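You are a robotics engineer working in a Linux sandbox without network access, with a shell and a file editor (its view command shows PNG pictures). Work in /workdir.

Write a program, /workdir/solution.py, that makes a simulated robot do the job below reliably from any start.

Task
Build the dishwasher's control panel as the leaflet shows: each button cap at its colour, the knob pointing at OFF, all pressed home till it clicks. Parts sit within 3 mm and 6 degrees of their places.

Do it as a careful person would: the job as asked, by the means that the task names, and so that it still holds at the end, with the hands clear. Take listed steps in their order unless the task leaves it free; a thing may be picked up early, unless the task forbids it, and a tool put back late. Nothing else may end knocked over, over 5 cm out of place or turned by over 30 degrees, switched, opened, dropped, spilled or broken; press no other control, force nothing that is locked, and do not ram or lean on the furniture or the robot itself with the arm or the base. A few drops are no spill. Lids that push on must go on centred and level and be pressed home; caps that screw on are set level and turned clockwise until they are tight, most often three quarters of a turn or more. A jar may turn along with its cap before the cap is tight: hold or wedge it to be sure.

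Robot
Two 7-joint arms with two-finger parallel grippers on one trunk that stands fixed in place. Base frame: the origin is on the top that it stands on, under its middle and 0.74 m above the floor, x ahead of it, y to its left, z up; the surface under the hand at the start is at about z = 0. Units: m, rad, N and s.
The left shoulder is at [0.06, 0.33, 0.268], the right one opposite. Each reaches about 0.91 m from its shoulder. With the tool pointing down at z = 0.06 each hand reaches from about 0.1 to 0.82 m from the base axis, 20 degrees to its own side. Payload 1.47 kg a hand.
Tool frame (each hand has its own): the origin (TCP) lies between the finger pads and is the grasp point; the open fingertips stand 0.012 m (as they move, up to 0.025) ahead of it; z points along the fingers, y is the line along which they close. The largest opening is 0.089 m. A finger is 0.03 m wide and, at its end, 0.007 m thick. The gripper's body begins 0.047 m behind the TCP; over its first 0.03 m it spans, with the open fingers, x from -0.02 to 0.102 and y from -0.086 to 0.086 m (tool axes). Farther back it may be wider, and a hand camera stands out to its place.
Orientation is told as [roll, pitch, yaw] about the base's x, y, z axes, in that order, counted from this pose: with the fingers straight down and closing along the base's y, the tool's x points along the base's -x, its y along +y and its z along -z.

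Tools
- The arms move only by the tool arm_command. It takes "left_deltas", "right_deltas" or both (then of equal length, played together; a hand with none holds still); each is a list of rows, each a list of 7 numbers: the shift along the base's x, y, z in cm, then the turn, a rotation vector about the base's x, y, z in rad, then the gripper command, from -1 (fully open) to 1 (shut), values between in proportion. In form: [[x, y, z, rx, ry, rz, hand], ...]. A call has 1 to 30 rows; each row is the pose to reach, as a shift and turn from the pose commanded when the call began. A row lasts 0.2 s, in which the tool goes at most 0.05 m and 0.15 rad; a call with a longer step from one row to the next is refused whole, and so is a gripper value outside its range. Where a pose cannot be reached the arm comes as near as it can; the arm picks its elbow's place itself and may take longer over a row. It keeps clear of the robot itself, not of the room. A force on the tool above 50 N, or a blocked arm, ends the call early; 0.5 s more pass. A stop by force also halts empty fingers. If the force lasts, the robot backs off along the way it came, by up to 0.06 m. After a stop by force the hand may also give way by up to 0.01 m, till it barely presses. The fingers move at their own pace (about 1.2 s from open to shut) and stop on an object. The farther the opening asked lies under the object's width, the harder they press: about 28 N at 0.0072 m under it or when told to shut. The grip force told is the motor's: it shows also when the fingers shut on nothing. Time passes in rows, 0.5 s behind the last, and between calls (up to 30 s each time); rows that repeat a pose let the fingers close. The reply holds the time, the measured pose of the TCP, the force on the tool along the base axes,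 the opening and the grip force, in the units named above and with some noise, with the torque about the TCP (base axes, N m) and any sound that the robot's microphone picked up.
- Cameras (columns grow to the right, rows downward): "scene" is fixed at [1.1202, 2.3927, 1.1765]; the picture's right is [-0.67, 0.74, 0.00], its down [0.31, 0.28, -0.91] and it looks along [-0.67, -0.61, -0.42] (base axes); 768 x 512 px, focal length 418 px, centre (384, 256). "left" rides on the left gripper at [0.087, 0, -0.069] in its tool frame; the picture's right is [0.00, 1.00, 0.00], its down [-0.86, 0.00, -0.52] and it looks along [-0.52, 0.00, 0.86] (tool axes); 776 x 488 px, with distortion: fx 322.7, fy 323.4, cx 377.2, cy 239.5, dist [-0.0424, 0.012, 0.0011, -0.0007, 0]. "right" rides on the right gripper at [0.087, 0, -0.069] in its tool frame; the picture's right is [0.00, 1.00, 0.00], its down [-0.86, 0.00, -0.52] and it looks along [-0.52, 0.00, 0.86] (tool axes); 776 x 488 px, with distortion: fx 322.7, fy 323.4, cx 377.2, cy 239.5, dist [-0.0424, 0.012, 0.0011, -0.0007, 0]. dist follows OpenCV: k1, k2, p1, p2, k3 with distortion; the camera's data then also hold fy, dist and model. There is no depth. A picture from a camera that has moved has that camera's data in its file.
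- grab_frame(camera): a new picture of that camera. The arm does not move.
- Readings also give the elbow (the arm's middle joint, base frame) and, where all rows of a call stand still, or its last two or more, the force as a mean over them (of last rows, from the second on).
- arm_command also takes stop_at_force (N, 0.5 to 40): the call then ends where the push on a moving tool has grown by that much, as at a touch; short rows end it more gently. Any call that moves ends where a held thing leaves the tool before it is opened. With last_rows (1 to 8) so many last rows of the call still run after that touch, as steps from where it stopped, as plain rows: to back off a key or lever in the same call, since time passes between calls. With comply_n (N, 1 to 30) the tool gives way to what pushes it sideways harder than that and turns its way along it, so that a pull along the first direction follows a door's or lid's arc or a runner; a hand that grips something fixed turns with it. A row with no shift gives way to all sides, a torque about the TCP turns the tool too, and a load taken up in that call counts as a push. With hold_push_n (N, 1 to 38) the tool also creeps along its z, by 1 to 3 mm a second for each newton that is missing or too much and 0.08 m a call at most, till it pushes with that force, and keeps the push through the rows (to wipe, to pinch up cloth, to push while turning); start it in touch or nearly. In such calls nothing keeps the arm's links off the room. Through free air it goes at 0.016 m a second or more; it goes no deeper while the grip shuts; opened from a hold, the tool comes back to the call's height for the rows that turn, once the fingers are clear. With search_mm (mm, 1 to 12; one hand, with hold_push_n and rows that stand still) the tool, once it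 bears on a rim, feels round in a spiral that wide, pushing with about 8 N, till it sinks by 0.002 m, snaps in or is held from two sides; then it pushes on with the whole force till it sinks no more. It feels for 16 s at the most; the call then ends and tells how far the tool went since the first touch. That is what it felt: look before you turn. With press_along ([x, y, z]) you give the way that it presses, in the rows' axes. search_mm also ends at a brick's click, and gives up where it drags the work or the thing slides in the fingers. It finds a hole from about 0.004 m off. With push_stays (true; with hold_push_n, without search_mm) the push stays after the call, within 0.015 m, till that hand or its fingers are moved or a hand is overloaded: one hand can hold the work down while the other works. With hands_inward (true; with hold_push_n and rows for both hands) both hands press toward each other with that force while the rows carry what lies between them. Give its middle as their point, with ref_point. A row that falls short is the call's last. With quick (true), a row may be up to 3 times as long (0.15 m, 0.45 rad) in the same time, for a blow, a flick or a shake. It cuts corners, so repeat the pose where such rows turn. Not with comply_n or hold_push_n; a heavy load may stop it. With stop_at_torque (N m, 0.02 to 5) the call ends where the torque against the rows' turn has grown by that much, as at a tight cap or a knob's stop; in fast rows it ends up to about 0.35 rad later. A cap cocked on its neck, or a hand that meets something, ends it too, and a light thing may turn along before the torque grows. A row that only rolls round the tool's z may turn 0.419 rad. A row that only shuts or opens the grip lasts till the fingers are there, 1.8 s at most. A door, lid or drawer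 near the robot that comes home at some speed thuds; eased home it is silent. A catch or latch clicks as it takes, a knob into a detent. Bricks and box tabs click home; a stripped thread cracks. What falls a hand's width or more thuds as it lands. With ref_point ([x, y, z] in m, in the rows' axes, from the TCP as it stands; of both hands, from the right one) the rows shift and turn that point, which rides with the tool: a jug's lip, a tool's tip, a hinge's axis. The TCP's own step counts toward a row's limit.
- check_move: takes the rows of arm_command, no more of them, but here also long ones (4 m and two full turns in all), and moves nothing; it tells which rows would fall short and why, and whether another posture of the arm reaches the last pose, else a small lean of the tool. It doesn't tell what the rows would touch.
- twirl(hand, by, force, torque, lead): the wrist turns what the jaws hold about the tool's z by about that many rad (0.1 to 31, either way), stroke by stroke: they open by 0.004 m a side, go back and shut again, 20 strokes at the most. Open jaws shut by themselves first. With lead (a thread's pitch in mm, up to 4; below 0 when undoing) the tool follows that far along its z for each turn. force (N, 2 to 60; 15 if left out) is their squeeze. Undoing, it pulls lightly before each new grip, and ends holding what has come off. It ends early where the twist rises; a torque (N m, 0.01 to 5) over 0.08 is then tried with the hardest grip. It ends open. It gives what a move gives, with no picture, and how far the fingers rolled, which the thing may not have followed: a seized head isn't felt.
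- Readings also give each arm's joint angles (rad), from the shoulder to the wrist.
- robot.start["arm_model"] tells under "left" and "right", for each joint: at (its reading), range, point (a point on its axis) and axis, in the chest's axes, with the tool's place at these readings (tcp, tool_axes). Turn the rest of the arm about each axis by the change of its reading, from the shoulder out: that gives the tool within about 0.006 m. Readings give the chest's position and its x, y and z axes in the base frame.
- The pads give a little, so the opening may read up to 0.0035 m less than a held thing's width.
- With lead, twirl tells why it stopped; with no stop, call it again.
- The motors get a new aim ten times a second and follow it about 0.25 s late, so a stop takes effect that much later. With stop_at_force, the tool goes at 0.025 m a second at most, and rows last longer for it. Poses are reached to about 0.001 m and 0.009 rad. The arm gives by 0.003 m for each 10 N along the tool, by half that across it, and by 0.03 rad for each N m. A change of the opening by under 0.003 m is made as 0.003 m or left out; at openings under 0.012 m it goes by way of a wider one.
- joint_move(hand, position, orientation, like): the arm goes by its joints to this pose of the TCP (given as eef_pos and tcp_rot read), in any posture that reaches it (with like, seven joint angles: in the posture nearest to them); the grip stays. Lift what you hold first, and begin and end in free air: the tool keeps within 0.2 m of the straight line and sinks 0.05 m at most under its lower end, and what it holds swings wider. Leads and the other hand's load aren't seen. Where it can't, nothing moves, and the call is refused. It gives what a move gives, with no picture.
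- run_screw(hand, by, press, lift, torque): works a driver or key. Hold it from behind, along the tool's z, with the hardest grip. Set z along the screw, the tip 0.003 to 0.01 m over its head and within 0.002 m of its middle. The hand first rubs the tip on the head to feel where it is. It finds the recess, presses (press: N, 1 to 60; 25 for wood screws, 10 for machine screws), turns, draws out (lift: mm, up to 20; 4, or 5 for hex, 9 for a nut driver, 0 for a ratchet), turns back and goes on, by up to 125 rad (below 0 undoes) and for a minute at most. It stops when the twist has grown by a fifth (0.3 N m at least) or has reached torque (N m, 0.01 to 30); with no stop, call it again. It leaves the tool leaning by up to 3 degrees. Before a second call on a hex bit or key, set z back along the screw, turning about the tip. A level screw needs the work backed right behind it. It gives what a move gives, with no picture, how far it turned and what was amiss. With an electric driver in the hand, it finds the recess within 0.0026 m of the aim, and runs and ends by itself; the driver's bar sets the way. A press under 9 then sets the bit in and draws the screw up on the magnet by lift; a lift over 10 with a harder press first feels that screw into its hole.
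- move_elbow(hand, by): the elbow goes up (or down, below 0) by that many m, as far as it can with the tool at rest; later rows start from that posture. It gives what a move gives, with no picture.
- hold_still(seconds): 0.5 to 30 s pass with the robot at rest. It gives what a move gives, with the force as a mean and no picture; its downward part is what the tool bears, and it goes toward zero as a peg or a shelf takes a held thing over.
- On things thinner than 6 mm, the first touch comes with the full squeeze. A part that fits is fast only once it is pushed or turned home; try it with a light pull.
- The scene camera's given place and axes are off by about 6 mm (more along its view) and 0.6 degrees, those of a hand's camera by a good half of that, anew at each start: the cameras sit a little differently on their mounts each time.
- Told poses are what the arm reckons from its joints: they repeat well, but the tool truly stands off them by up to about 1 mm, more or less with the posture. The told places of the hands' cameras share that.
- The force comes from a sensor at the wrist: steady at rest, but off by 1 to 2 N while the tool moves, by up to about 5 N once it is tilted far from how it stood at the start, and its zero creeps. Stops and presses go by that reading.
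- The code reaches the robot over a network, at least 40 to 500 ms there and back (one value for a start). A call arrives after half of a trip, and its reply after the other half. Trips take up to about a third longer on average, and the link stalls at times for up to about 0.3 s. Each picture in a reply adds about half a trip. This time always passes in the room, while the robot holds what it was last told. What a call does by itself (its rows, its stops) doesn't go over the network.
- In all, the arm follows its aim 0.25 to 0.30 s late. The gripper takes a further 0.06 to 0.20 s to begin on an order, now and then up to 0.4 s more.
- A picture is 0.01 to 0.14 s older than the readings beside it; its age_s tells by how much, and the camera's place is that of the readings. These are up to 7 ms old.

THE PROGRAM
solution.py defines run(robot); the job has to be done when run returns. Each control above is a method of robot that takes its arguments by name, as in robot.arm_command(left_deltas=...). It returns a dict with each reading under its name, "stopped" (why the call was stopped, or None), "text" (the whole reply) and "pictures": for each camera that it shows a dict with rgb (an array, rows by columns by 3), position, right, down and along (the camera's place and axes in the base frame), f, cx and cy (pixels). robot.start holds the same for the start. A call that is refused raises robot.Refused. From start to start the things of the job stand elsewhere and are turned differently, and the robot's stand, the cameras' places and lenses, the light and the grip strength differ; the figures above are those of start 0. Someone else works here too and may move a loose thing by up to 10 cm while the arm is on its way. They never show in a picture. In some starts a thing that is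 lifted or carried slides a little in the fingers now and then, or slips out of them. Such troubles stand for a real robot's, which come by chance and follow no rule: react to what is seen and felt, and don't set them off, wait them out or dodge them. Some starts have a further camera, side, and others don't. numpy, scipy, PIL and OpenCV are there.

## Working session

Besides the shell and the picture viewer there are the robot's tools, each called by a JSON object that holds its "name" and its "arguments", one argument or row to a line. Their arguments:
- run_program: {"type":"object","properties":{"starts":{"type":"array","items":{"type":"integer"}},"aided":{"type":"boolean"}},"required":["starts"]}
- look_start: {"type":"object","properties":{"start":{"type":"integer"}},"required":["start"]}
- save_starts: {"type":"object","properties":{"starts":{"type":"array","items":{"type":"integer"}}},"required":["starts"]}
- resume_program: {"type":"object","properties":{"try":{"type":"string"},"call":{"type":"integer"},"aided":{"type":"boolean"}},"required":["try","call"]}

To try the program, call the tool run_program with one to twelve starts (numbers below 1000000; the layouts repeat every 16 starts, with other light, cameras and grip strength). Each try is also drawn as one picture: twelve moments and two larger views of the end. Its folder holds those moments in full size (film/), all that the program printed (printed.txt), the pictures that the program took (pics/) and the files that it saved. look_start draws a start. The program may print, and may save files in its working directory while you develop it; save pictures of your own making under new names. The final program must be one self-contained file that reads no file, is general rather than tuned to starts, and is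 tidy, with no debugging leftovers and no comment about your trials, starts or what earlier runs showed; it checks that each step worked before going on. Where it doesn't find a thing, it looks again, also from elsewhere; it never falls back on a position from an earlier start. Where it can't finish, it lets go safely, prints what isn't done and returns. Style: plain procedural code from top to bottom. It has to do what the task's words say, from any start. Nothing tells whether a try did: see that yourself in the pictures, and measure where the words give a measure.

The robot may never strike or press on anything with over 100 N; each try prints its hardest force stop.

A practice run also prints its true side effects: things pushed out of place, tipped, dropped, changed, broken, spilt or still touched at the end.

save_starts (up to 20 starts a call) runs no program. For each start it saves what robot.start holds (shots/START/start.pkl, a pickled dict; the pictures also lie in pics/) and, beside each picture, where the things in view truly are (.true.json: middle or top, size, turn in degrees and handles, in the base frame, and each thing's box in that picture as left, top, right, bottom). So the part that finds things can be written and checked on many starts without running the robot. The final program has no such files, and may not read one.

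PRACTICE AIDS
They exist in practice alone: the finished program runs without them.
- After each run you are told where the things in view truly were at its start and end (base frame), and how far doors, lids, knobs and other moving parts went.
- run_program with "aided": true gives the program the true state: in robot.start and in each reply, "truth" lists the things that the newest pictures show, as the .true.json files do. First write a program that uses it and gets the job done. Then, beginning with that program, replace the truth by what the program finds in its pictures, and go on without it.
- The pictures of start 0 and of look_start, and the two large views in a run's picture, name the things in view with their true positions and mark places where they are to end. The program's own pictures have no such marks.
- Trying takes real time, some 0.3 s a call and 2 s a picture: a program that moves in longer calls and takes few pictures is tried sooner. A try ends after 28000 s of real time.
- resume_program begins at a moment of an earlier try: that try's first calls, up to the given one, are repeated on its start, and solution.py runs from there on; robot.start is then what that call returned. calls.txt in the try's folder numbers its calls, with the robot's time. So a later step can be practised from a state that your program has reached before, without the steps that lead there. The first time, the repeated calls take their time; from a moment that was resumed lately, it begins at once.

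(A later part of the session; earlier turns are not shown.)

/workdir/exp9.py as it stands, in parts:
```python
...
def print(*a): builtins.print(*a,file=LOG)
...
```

View /workdir/final_inner_a.png

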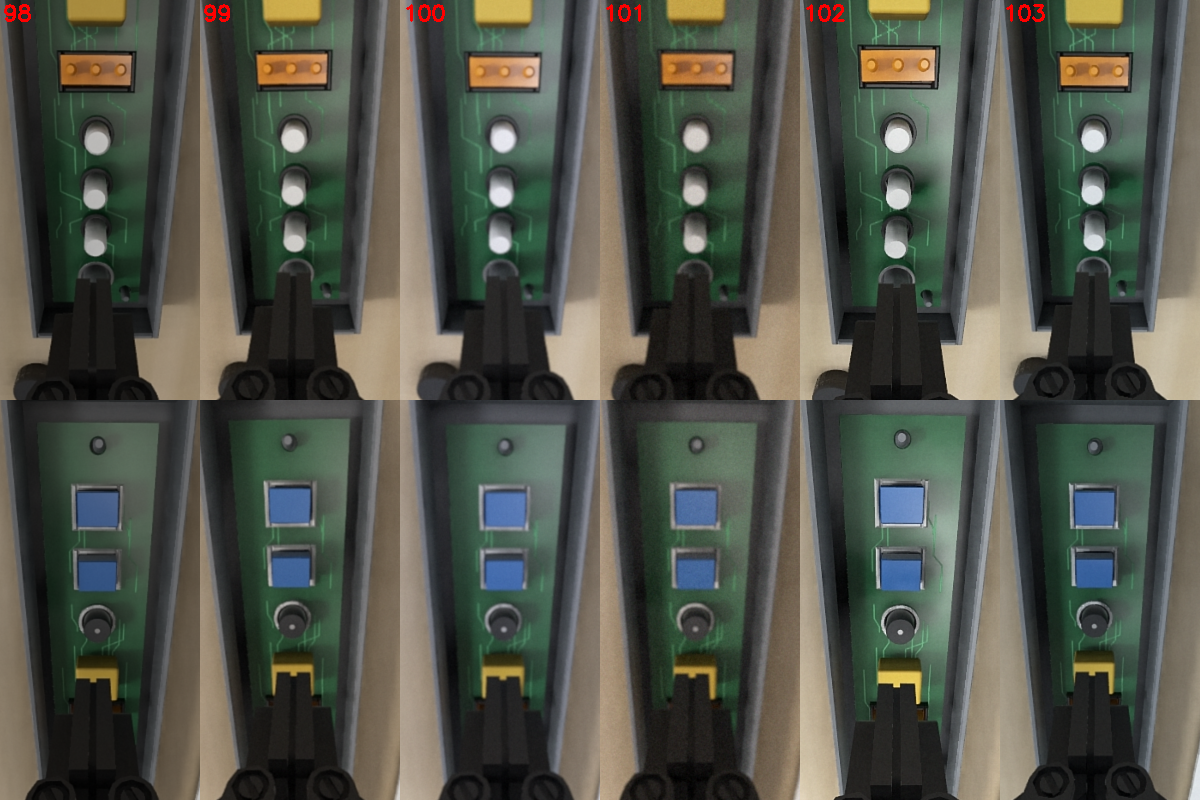

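View /workdir/final_inner_b.png

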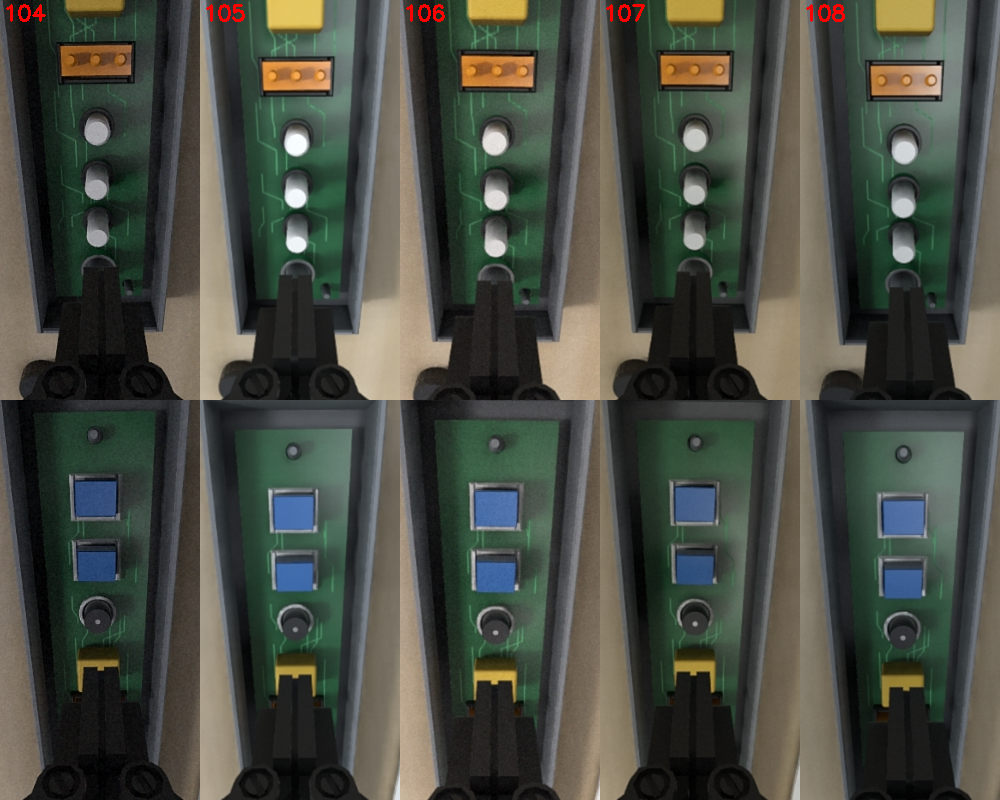

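View /workdir/final_last.png

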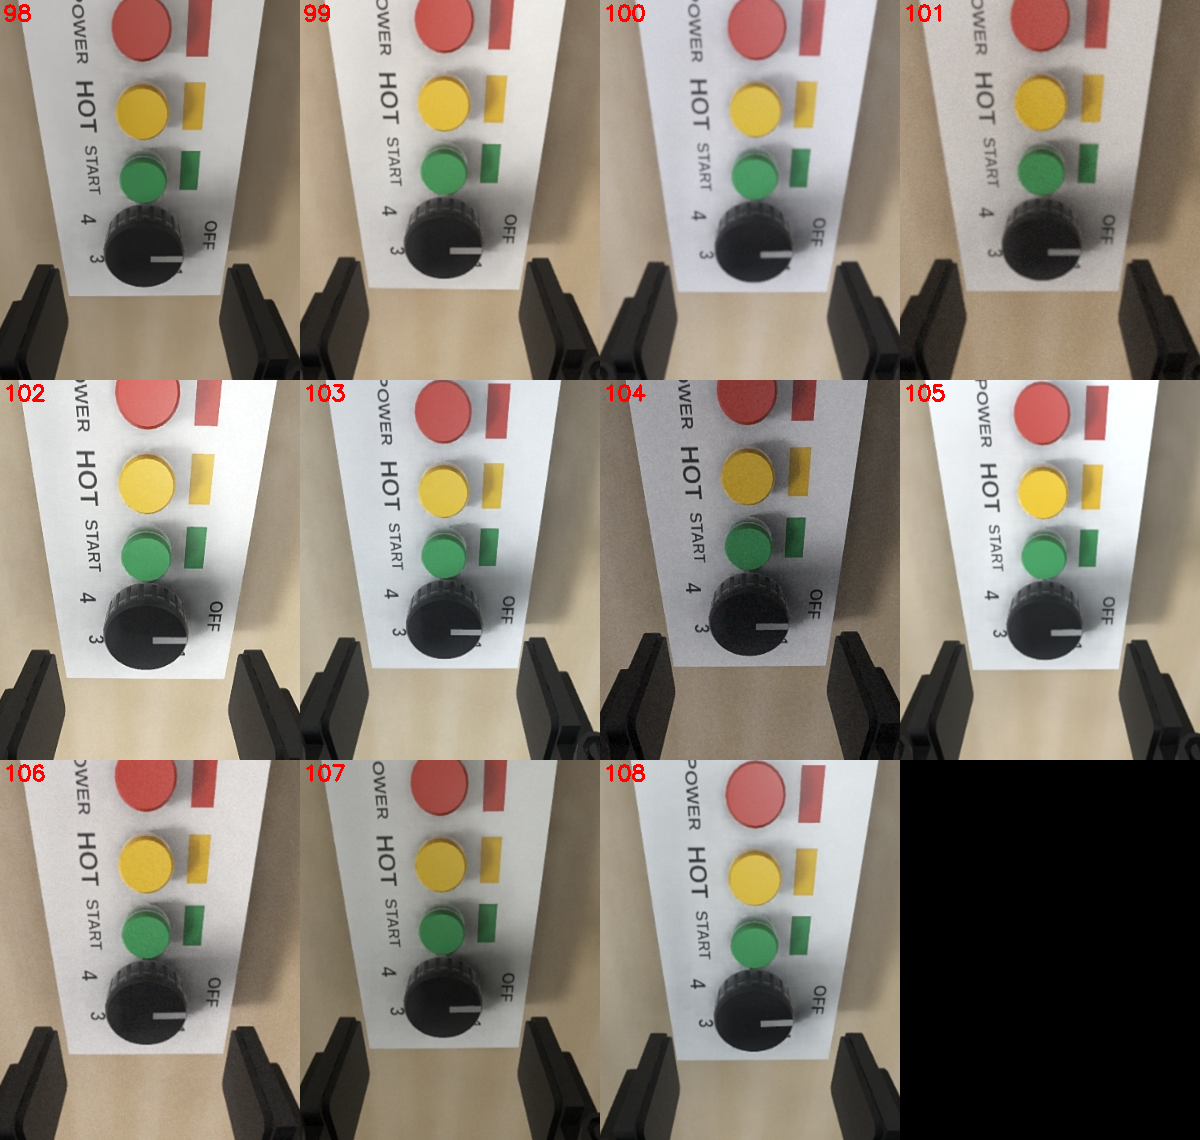

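```bash
cd /workdir && python3 - <<'E'
import glob,json,os,numpy as np
for s in (100,98,99,101,102,107,108):
    d='runs/025_start%d'%s
    fs=sorted(glob.glob(d+'/pics/*_left.json'))[8:]
    print(s,' '.join('%s(%d,%d,%d)'%(os.path.basename(f)[:3],*np.round(100*np.array(json.load(open(f))['position']))) for f in fs)); print()
E
```

```text
100 025(64,31,14) 033(64,31,18) 037(64,19,14) 059(83,31,16) 069(72,19,20) 072(72,19,16) 093(87,31,17) 106(67,19,21) 109(67,19,17) 131(87,24,17) 142(57,19,21) 145(57,19,18) 168(83,24,16) 178(66,19,20) 180(65,19,16) 198(82,16,17) 206(55,19,20) 208(55,19,17) 227(85,16,18) 236(51,18,21) 238(51,19,18) 254(88,16,19) 261(48,19,22) 264(48,19,19) 283(39,16,16) 292(49,19,18) 295(49,18,16) 312(51,19,21) 314(66,19,21) 317(64,5,15) 325(64,7,18) 329(64,19,17) 347(36,31,13) 358(58,19,17) 361(58,19,16) 380(31,31,12) 388(56,19,16) 390(56,19,15) 408(40,31,14) 420(52,19,18) 422(52,19,17) 440(37,23,14) 450(49,18,18) 452(49,18,17) 463(49,18,18) 477(49,19,18)

98 025(64,31,14) 033(64,31,18) 037(64,19,14) 057(83,31,16) 066(72,19,20) 068(72,19,16) 090(87,31,17) 099(67,19,21) 102(67,19,17) 123(87,24,17) 133(57,19,21) 135(57,19,18) 155(83,24,16) 165(65,19,20) 167(65,19,16) 187(82,16,17) 199(55,19,20) 201(55,19,17) 220(85,16,18) 231(51,19,21) 234(51,19,18) 255(88,16,19) 264(47,19,21) 266(48,19,19) 282(39,16,16) 293(48,19,18) 295(48,19,16) 308(51,19,21) 310(66,19,21) 313(64,6,15) 317(55,6,35) 320(70,8,15) 332(64,7,18) 335(64,19,17) 351(36,31,13) 363(58,19,17) 365(58,19,16) 379(31,31,11) 386(56,19,16) 388(56,19,15) 402(40,31,14) 411(52,19,18) 414(52,19,17) 427(37,24,14) 439(49,19,18) 441(49,19,17) 452(49,19,18) 463(49,19,18)

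99 025(64,31,14) 035(63,31,18) 038(63,19,14) 059(83,31,16) 063(72,31,32) 066(75,40,16) 068(75,30,16) 073(76,35,14) 086(74,19,18) 089(73,19,15) 112(87,31,17) 120(67,19,20) 122(67,19,17) 144(87,24,17) 156(57,19,21) 159(57,19,18) 179(83,24,16) 191(65,19,20) 193(65,19,16) 208(82,16,17) 216(55,19,20) 218(55,19,17) 234(85,16,18) 245(51,19,21) 247(51,19,18) 266(88,16,19) 277(47,19,21) 279(47,19,19) 299(39,16,16) 308(49,19,18) 310(48,19,16) 329(51,19,21) 331(66,18,21) 334(64,6,15) 346(64,7,18) 349(64,19,17) 362(36,31,13) 372(58,19,17) 374(58,19,16) 392(32,31,11) 401(56,19,16) 403(56,19,15) 419(40,31,14) 428(52,19,18) 430(52,19,17) 445(37,24,14) 453(49,19,18) 455(49,19,17) 462(49,19,18) 470(49,19,18)

101 025(63,31,14) 030(55,31,36) 033(68,34,14) 047(63,31,18) 050(63,19,14) 071(83,31,16) 080(72,19,19) 083(72,19,16) 101(87,31,17) 113(67,19,21) 116(67,19,17) 134(87,24,17) 142(57,19,21) 144(57,19,18) 159(83,24,16) 168(65,19,20) 170(65,19,16) 188(82,16,17) 198(55,19,20) 200(55,19,17) 218(85,16,18) 230(51,19,21) 232(51,19,18) 246(88,16,19) 254(47,19,22) 256(47,19,19) 270(39,16,16) 278(48,19,18) 280(48,19,16) 294(51,19,21) 296(66,19,21) 299(64,6,15) 307(64,7,18) 310(64,19,17) 325(36,31,13) 337(58,19,17) 339(58,19,16) 358(31,31,12) 369(56,19,16) 371(56,19,14) 385(40,31,14) 394(52,18,18) 396(52,19,17) 414(37,24,14) 425(49,19,18) 427(49,19,17) 436(48,18,18) 439(48,19,18) 454(68,32,14) 466(48,19,18) 468(48,19,17) 475(48,19,18) 483(48,19,18)

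102 025(63,31,14) 033(64,31,18) 037(64,19,14) 054(83,31,16) 063(72,19,20) 066(72,19,16) 090(87,31,17) 101(67,19,21) 103(67,19,17) 129(87,24,17) 139(57,19,21) 141(57,19,18) 158(83,24,16) 166(65,19,20) 168(65,19,16) 191(82,16,17) 198(55,19,20) 201(56,19,17) 223(85,16,18) 235(51,19,21) 237(51,19,18) 260(88,16,19) 272(47,19,21) 274(48,19,19) 289(39,16,16) 301(48,19,18) 303(48,19,16) 320(51,19,21) 322(66,19,21) 325(64,6,15) 333(64,7,18) 336(64,19,17) 357(36,31,13) 364(58,19,17) 366(58,19,16) 382(31,31,11) 391(56,19,16) 393(57,19,14) 412(40,31,14) 423(52,19,18) 425(52,19,17) 441(37,24,14) 445(38,24,36) 447(33,31,14) 450(33,22,14) 454(34,27,12) 461(51,19,16) 463(51,19,16) 475(49,19,18) 483(49,19,18)

107 025(64,31,14) 033(64,31,18) 037(63,19,14) 053(83,31,16) 062(72,18,20) 065(72,18,16) 088(87,31,17) 101(67,18,21) 103(67,19,17) 124(87,24,17) 133(57,19,21) 135(57,19,18) 156(83,24,16) 168(65,18,20) 170(65,18,17) 187(82,16,17) 195(55,18,20) 197(55,18,17) 211(85,16,18) 223(51,19,21) 225(51,19,18) 244(88,16,19) 252(47,18,22) 255(47,18,19) 269(39,16,16) 277(48,19,18) 279(48,19,16) 297(51,19,21) 299(66,19,21) 303(64,5,15) 311(57,-6,26) 313(57,17,26) 317(64,5,15) 324(64,6,18) 327(64,19,17) 345(36,31,13) 352(58,19,17) 354(58,19,16) 373(31,31,12) 385(57,19,16) 387(57,18,15) 403(40,31,14) 410(52,19,18) 412(52,18,17) 430(37,23,14) 437(49,18,18) 439(49,18,17) 447(49,18,18) 459(49,18,18)

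108 025(64,31,14) 033(64,31,18) 037(64,19,14) 053(83,31,16) 064(72,19,20) 067(72,18,16) 087(87,31,17) 099(67,19,21) 102(67,19,17) 123(87,24,17) 135(57,19,21) 137(57,19,18) 160(83,24,16) 165(72,24,32) 167(78,32,16) 169(78,22,16) 174(79,27,14) 184(67,19,18) 186(67,18,15) 205(82,16,17) 213(56,19,20) 215(56,19,17) 232(85,16,18) 244(51,19,21) 246(51,19,18) 262(88,16,19) 274(47,18,22) 276(47,18,19) 295(39,16,16) 304(49,19,18) 306(48,19,16) 319(51,19,21) 321(66,19,21) 324(64,6,15) 332(64,7,18) 335(64,19,17) 356(36,31,13) 363(58,18,17) 365(58,18,16) 385(31,31,12) 392(57,18,16) 394(57,18,15) 409(40,31,14) 420(52,18,18) 422(52,18,17) 440(37,23,14) 451(49,18,18) 453(49,19,17) 464(49,18,18) 473(49,18,18)
```

```bash
cd /workdir && python3 - <<'E'
import cv2,numpy as np
def sheet(rows,out):
    R=[]
    for s,ns in rows:
        T=[]
        for n in ns:
            im=cv2.resize(cv2.imread('runs/025_start%d/pics/%03d_left.png'%(s,n)),(400,252),interpolation=cv2.INTER_AREA)
            cv2.putText(im,'%d/%d'%(s,n),(3,20),0,0.6,(0,0,255),2); T.append(im)
        T+= [np.zeros_like(T[0])]*(4-len(T)); R.append(np.hstack(T))
    cv2.imwrite(out,np.vstack(R))
sheet([(98,(313,317,320)),(99,(59,63,66,73)),(102,(441,445,447,454)),(108,(160,165,167,174))],'final_ev_a.png')
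sheet([(101,(25,30,33)),(101,(427,436,439,454)),(101,(466,468,475)),(107,(303,311,313,317))],'final_ev_b.png')
E
sed -n 378,410p runs/025_start101/calls.txt | tr '\n' ';'; echo; sed -n 262,285p runs/025_start107/calls.txt | tr '\n' ';'
```

```text
378 524.1 s arm_command;379 525.4 s arm_command;380 526.9 s arm_command;381 527.0 s grab_frame;382 528.1 s arm_command;383 528.2 s grab_frame;384 529.4 s arm_command;385 530.3 s arm_command;386 531.2 s arm_command;387 534.7 s arm_command;388 535.8 s arm_command;389 537.5 s arm_command;390 538.7 s arm_command;391 539.6 s arm_command;392 539.7 s grab_frame;393 541.5 s arm_command;394 542.4 s arm_command;395 542.5 s grab_frame;396 543.5 s arm_command;397 545.8 s arm_command;398 547.3 s arm_command;399 548.9 s arm_command;400 549.8 s arm_command;401 552.0 s arm_command;402 555.1 s arm_command;403 557.8 s arm_command;404 559.1 s arm_command;405 560.5 s arm_command;406 561.8 s arm_command;407 563.2 s arm_command;408 564.3 s arm_command;409 564.4 s grab_frame;410 565.4 s arm_command;
262 382.6 s arm_command;263 384.5 s arm_command;264 384.7 s grab_frame;265 385.7 s arm_command;266 387.8 s arm_command;267 389.3 s arm_command;268 391.0 s arm_command;269 392.2 s arm_command;270 394.3 s arm_command;271 397.2 s arm_command;272 397.4 s grab_frame;273 402.8 s arm_command;274 403.1 s grab_frame;275 410.0 s arm_command;276 411.1 s arm_command;277 411.3 s grab_frame;278 412.3 s arm_command;279 414.6 s arm_command;280 416.1 s arm_command;281 417.9 s arm_command;282 419.2 s arm_command;283 420.1 s arm_command;284 420.3 s grab_frame;285 422.2 s arm_command;
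```

View /workdir/final_ev_a.png

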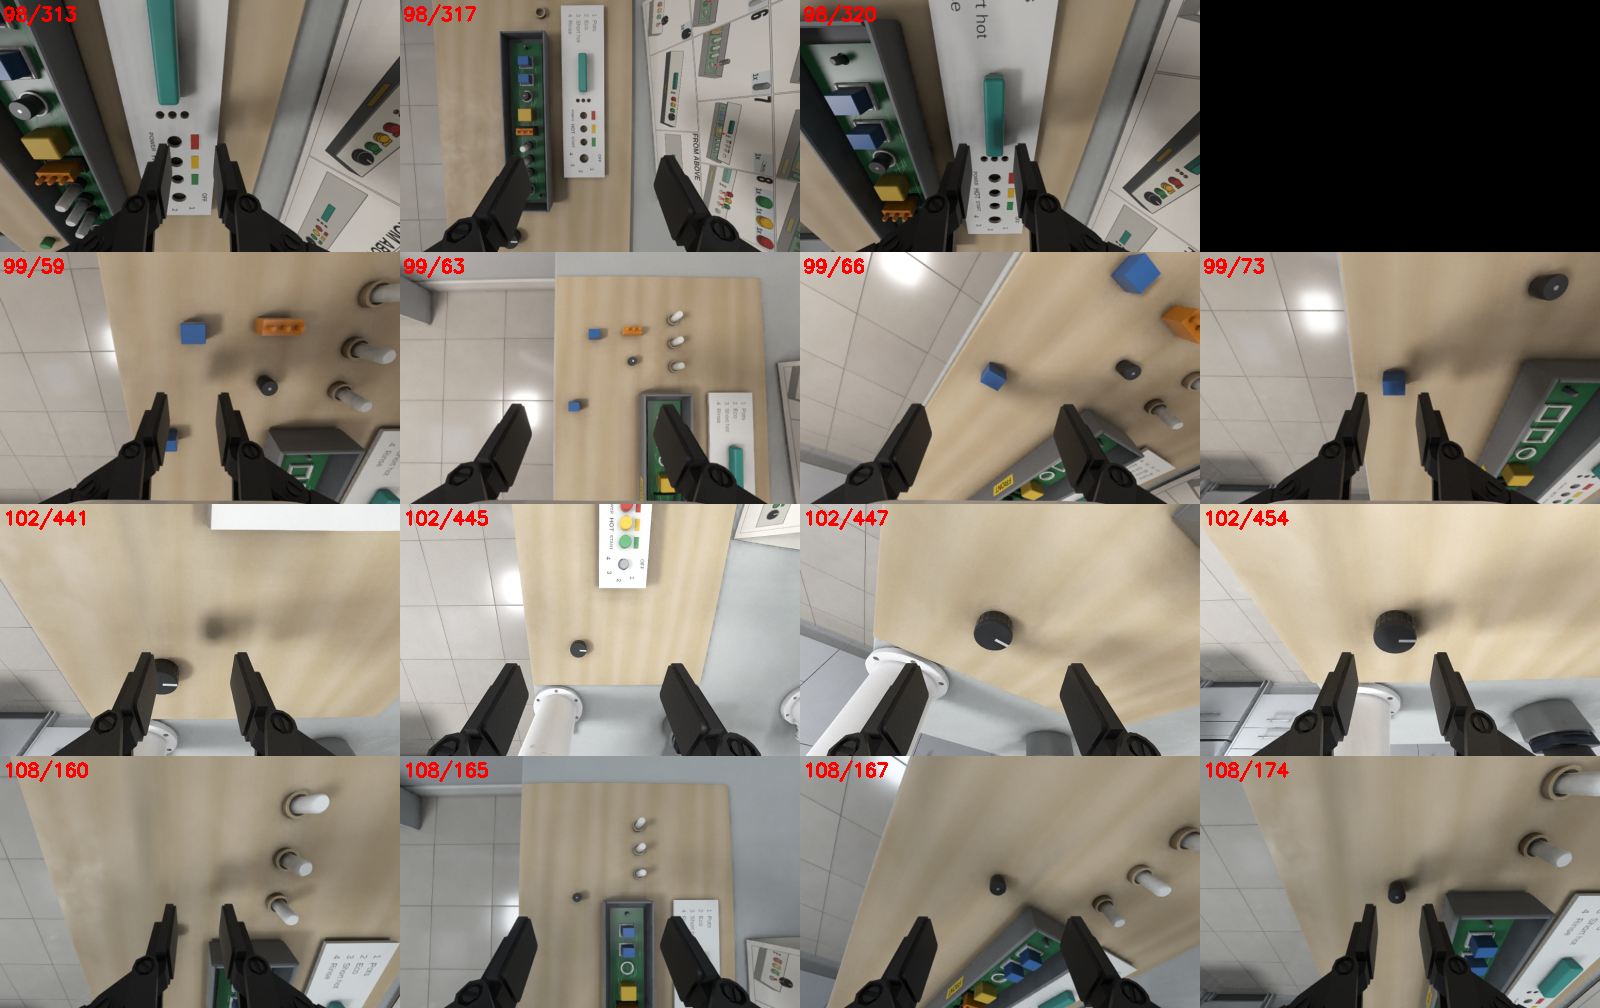

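View /workdir/final_ev_b.png

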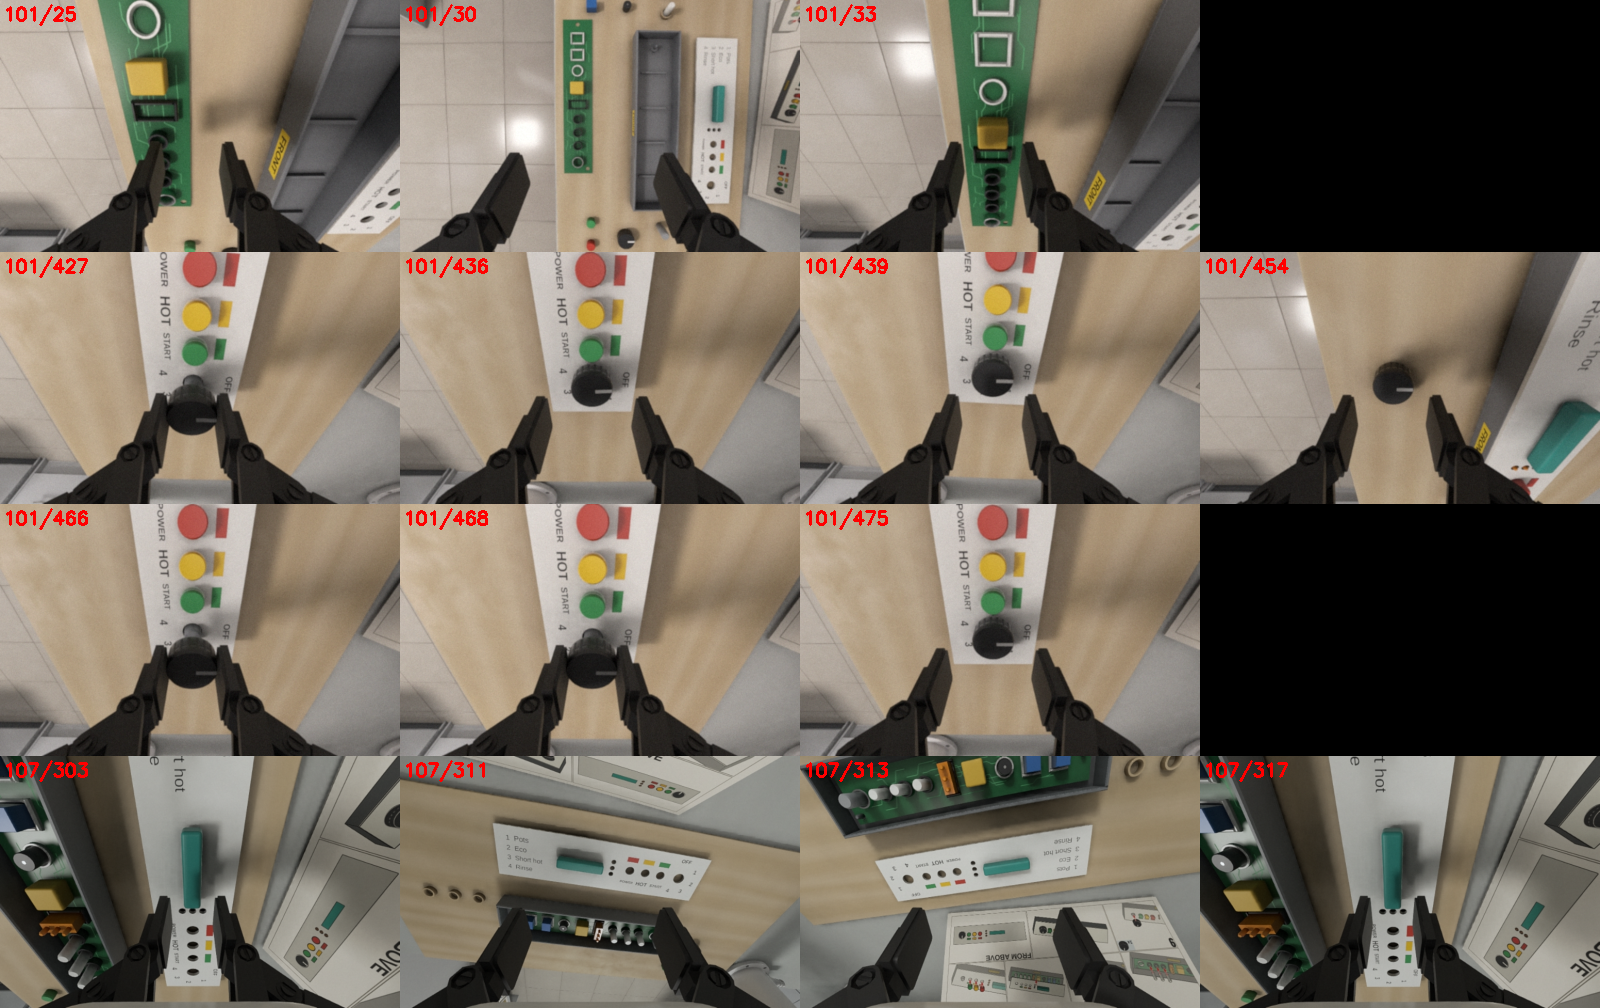

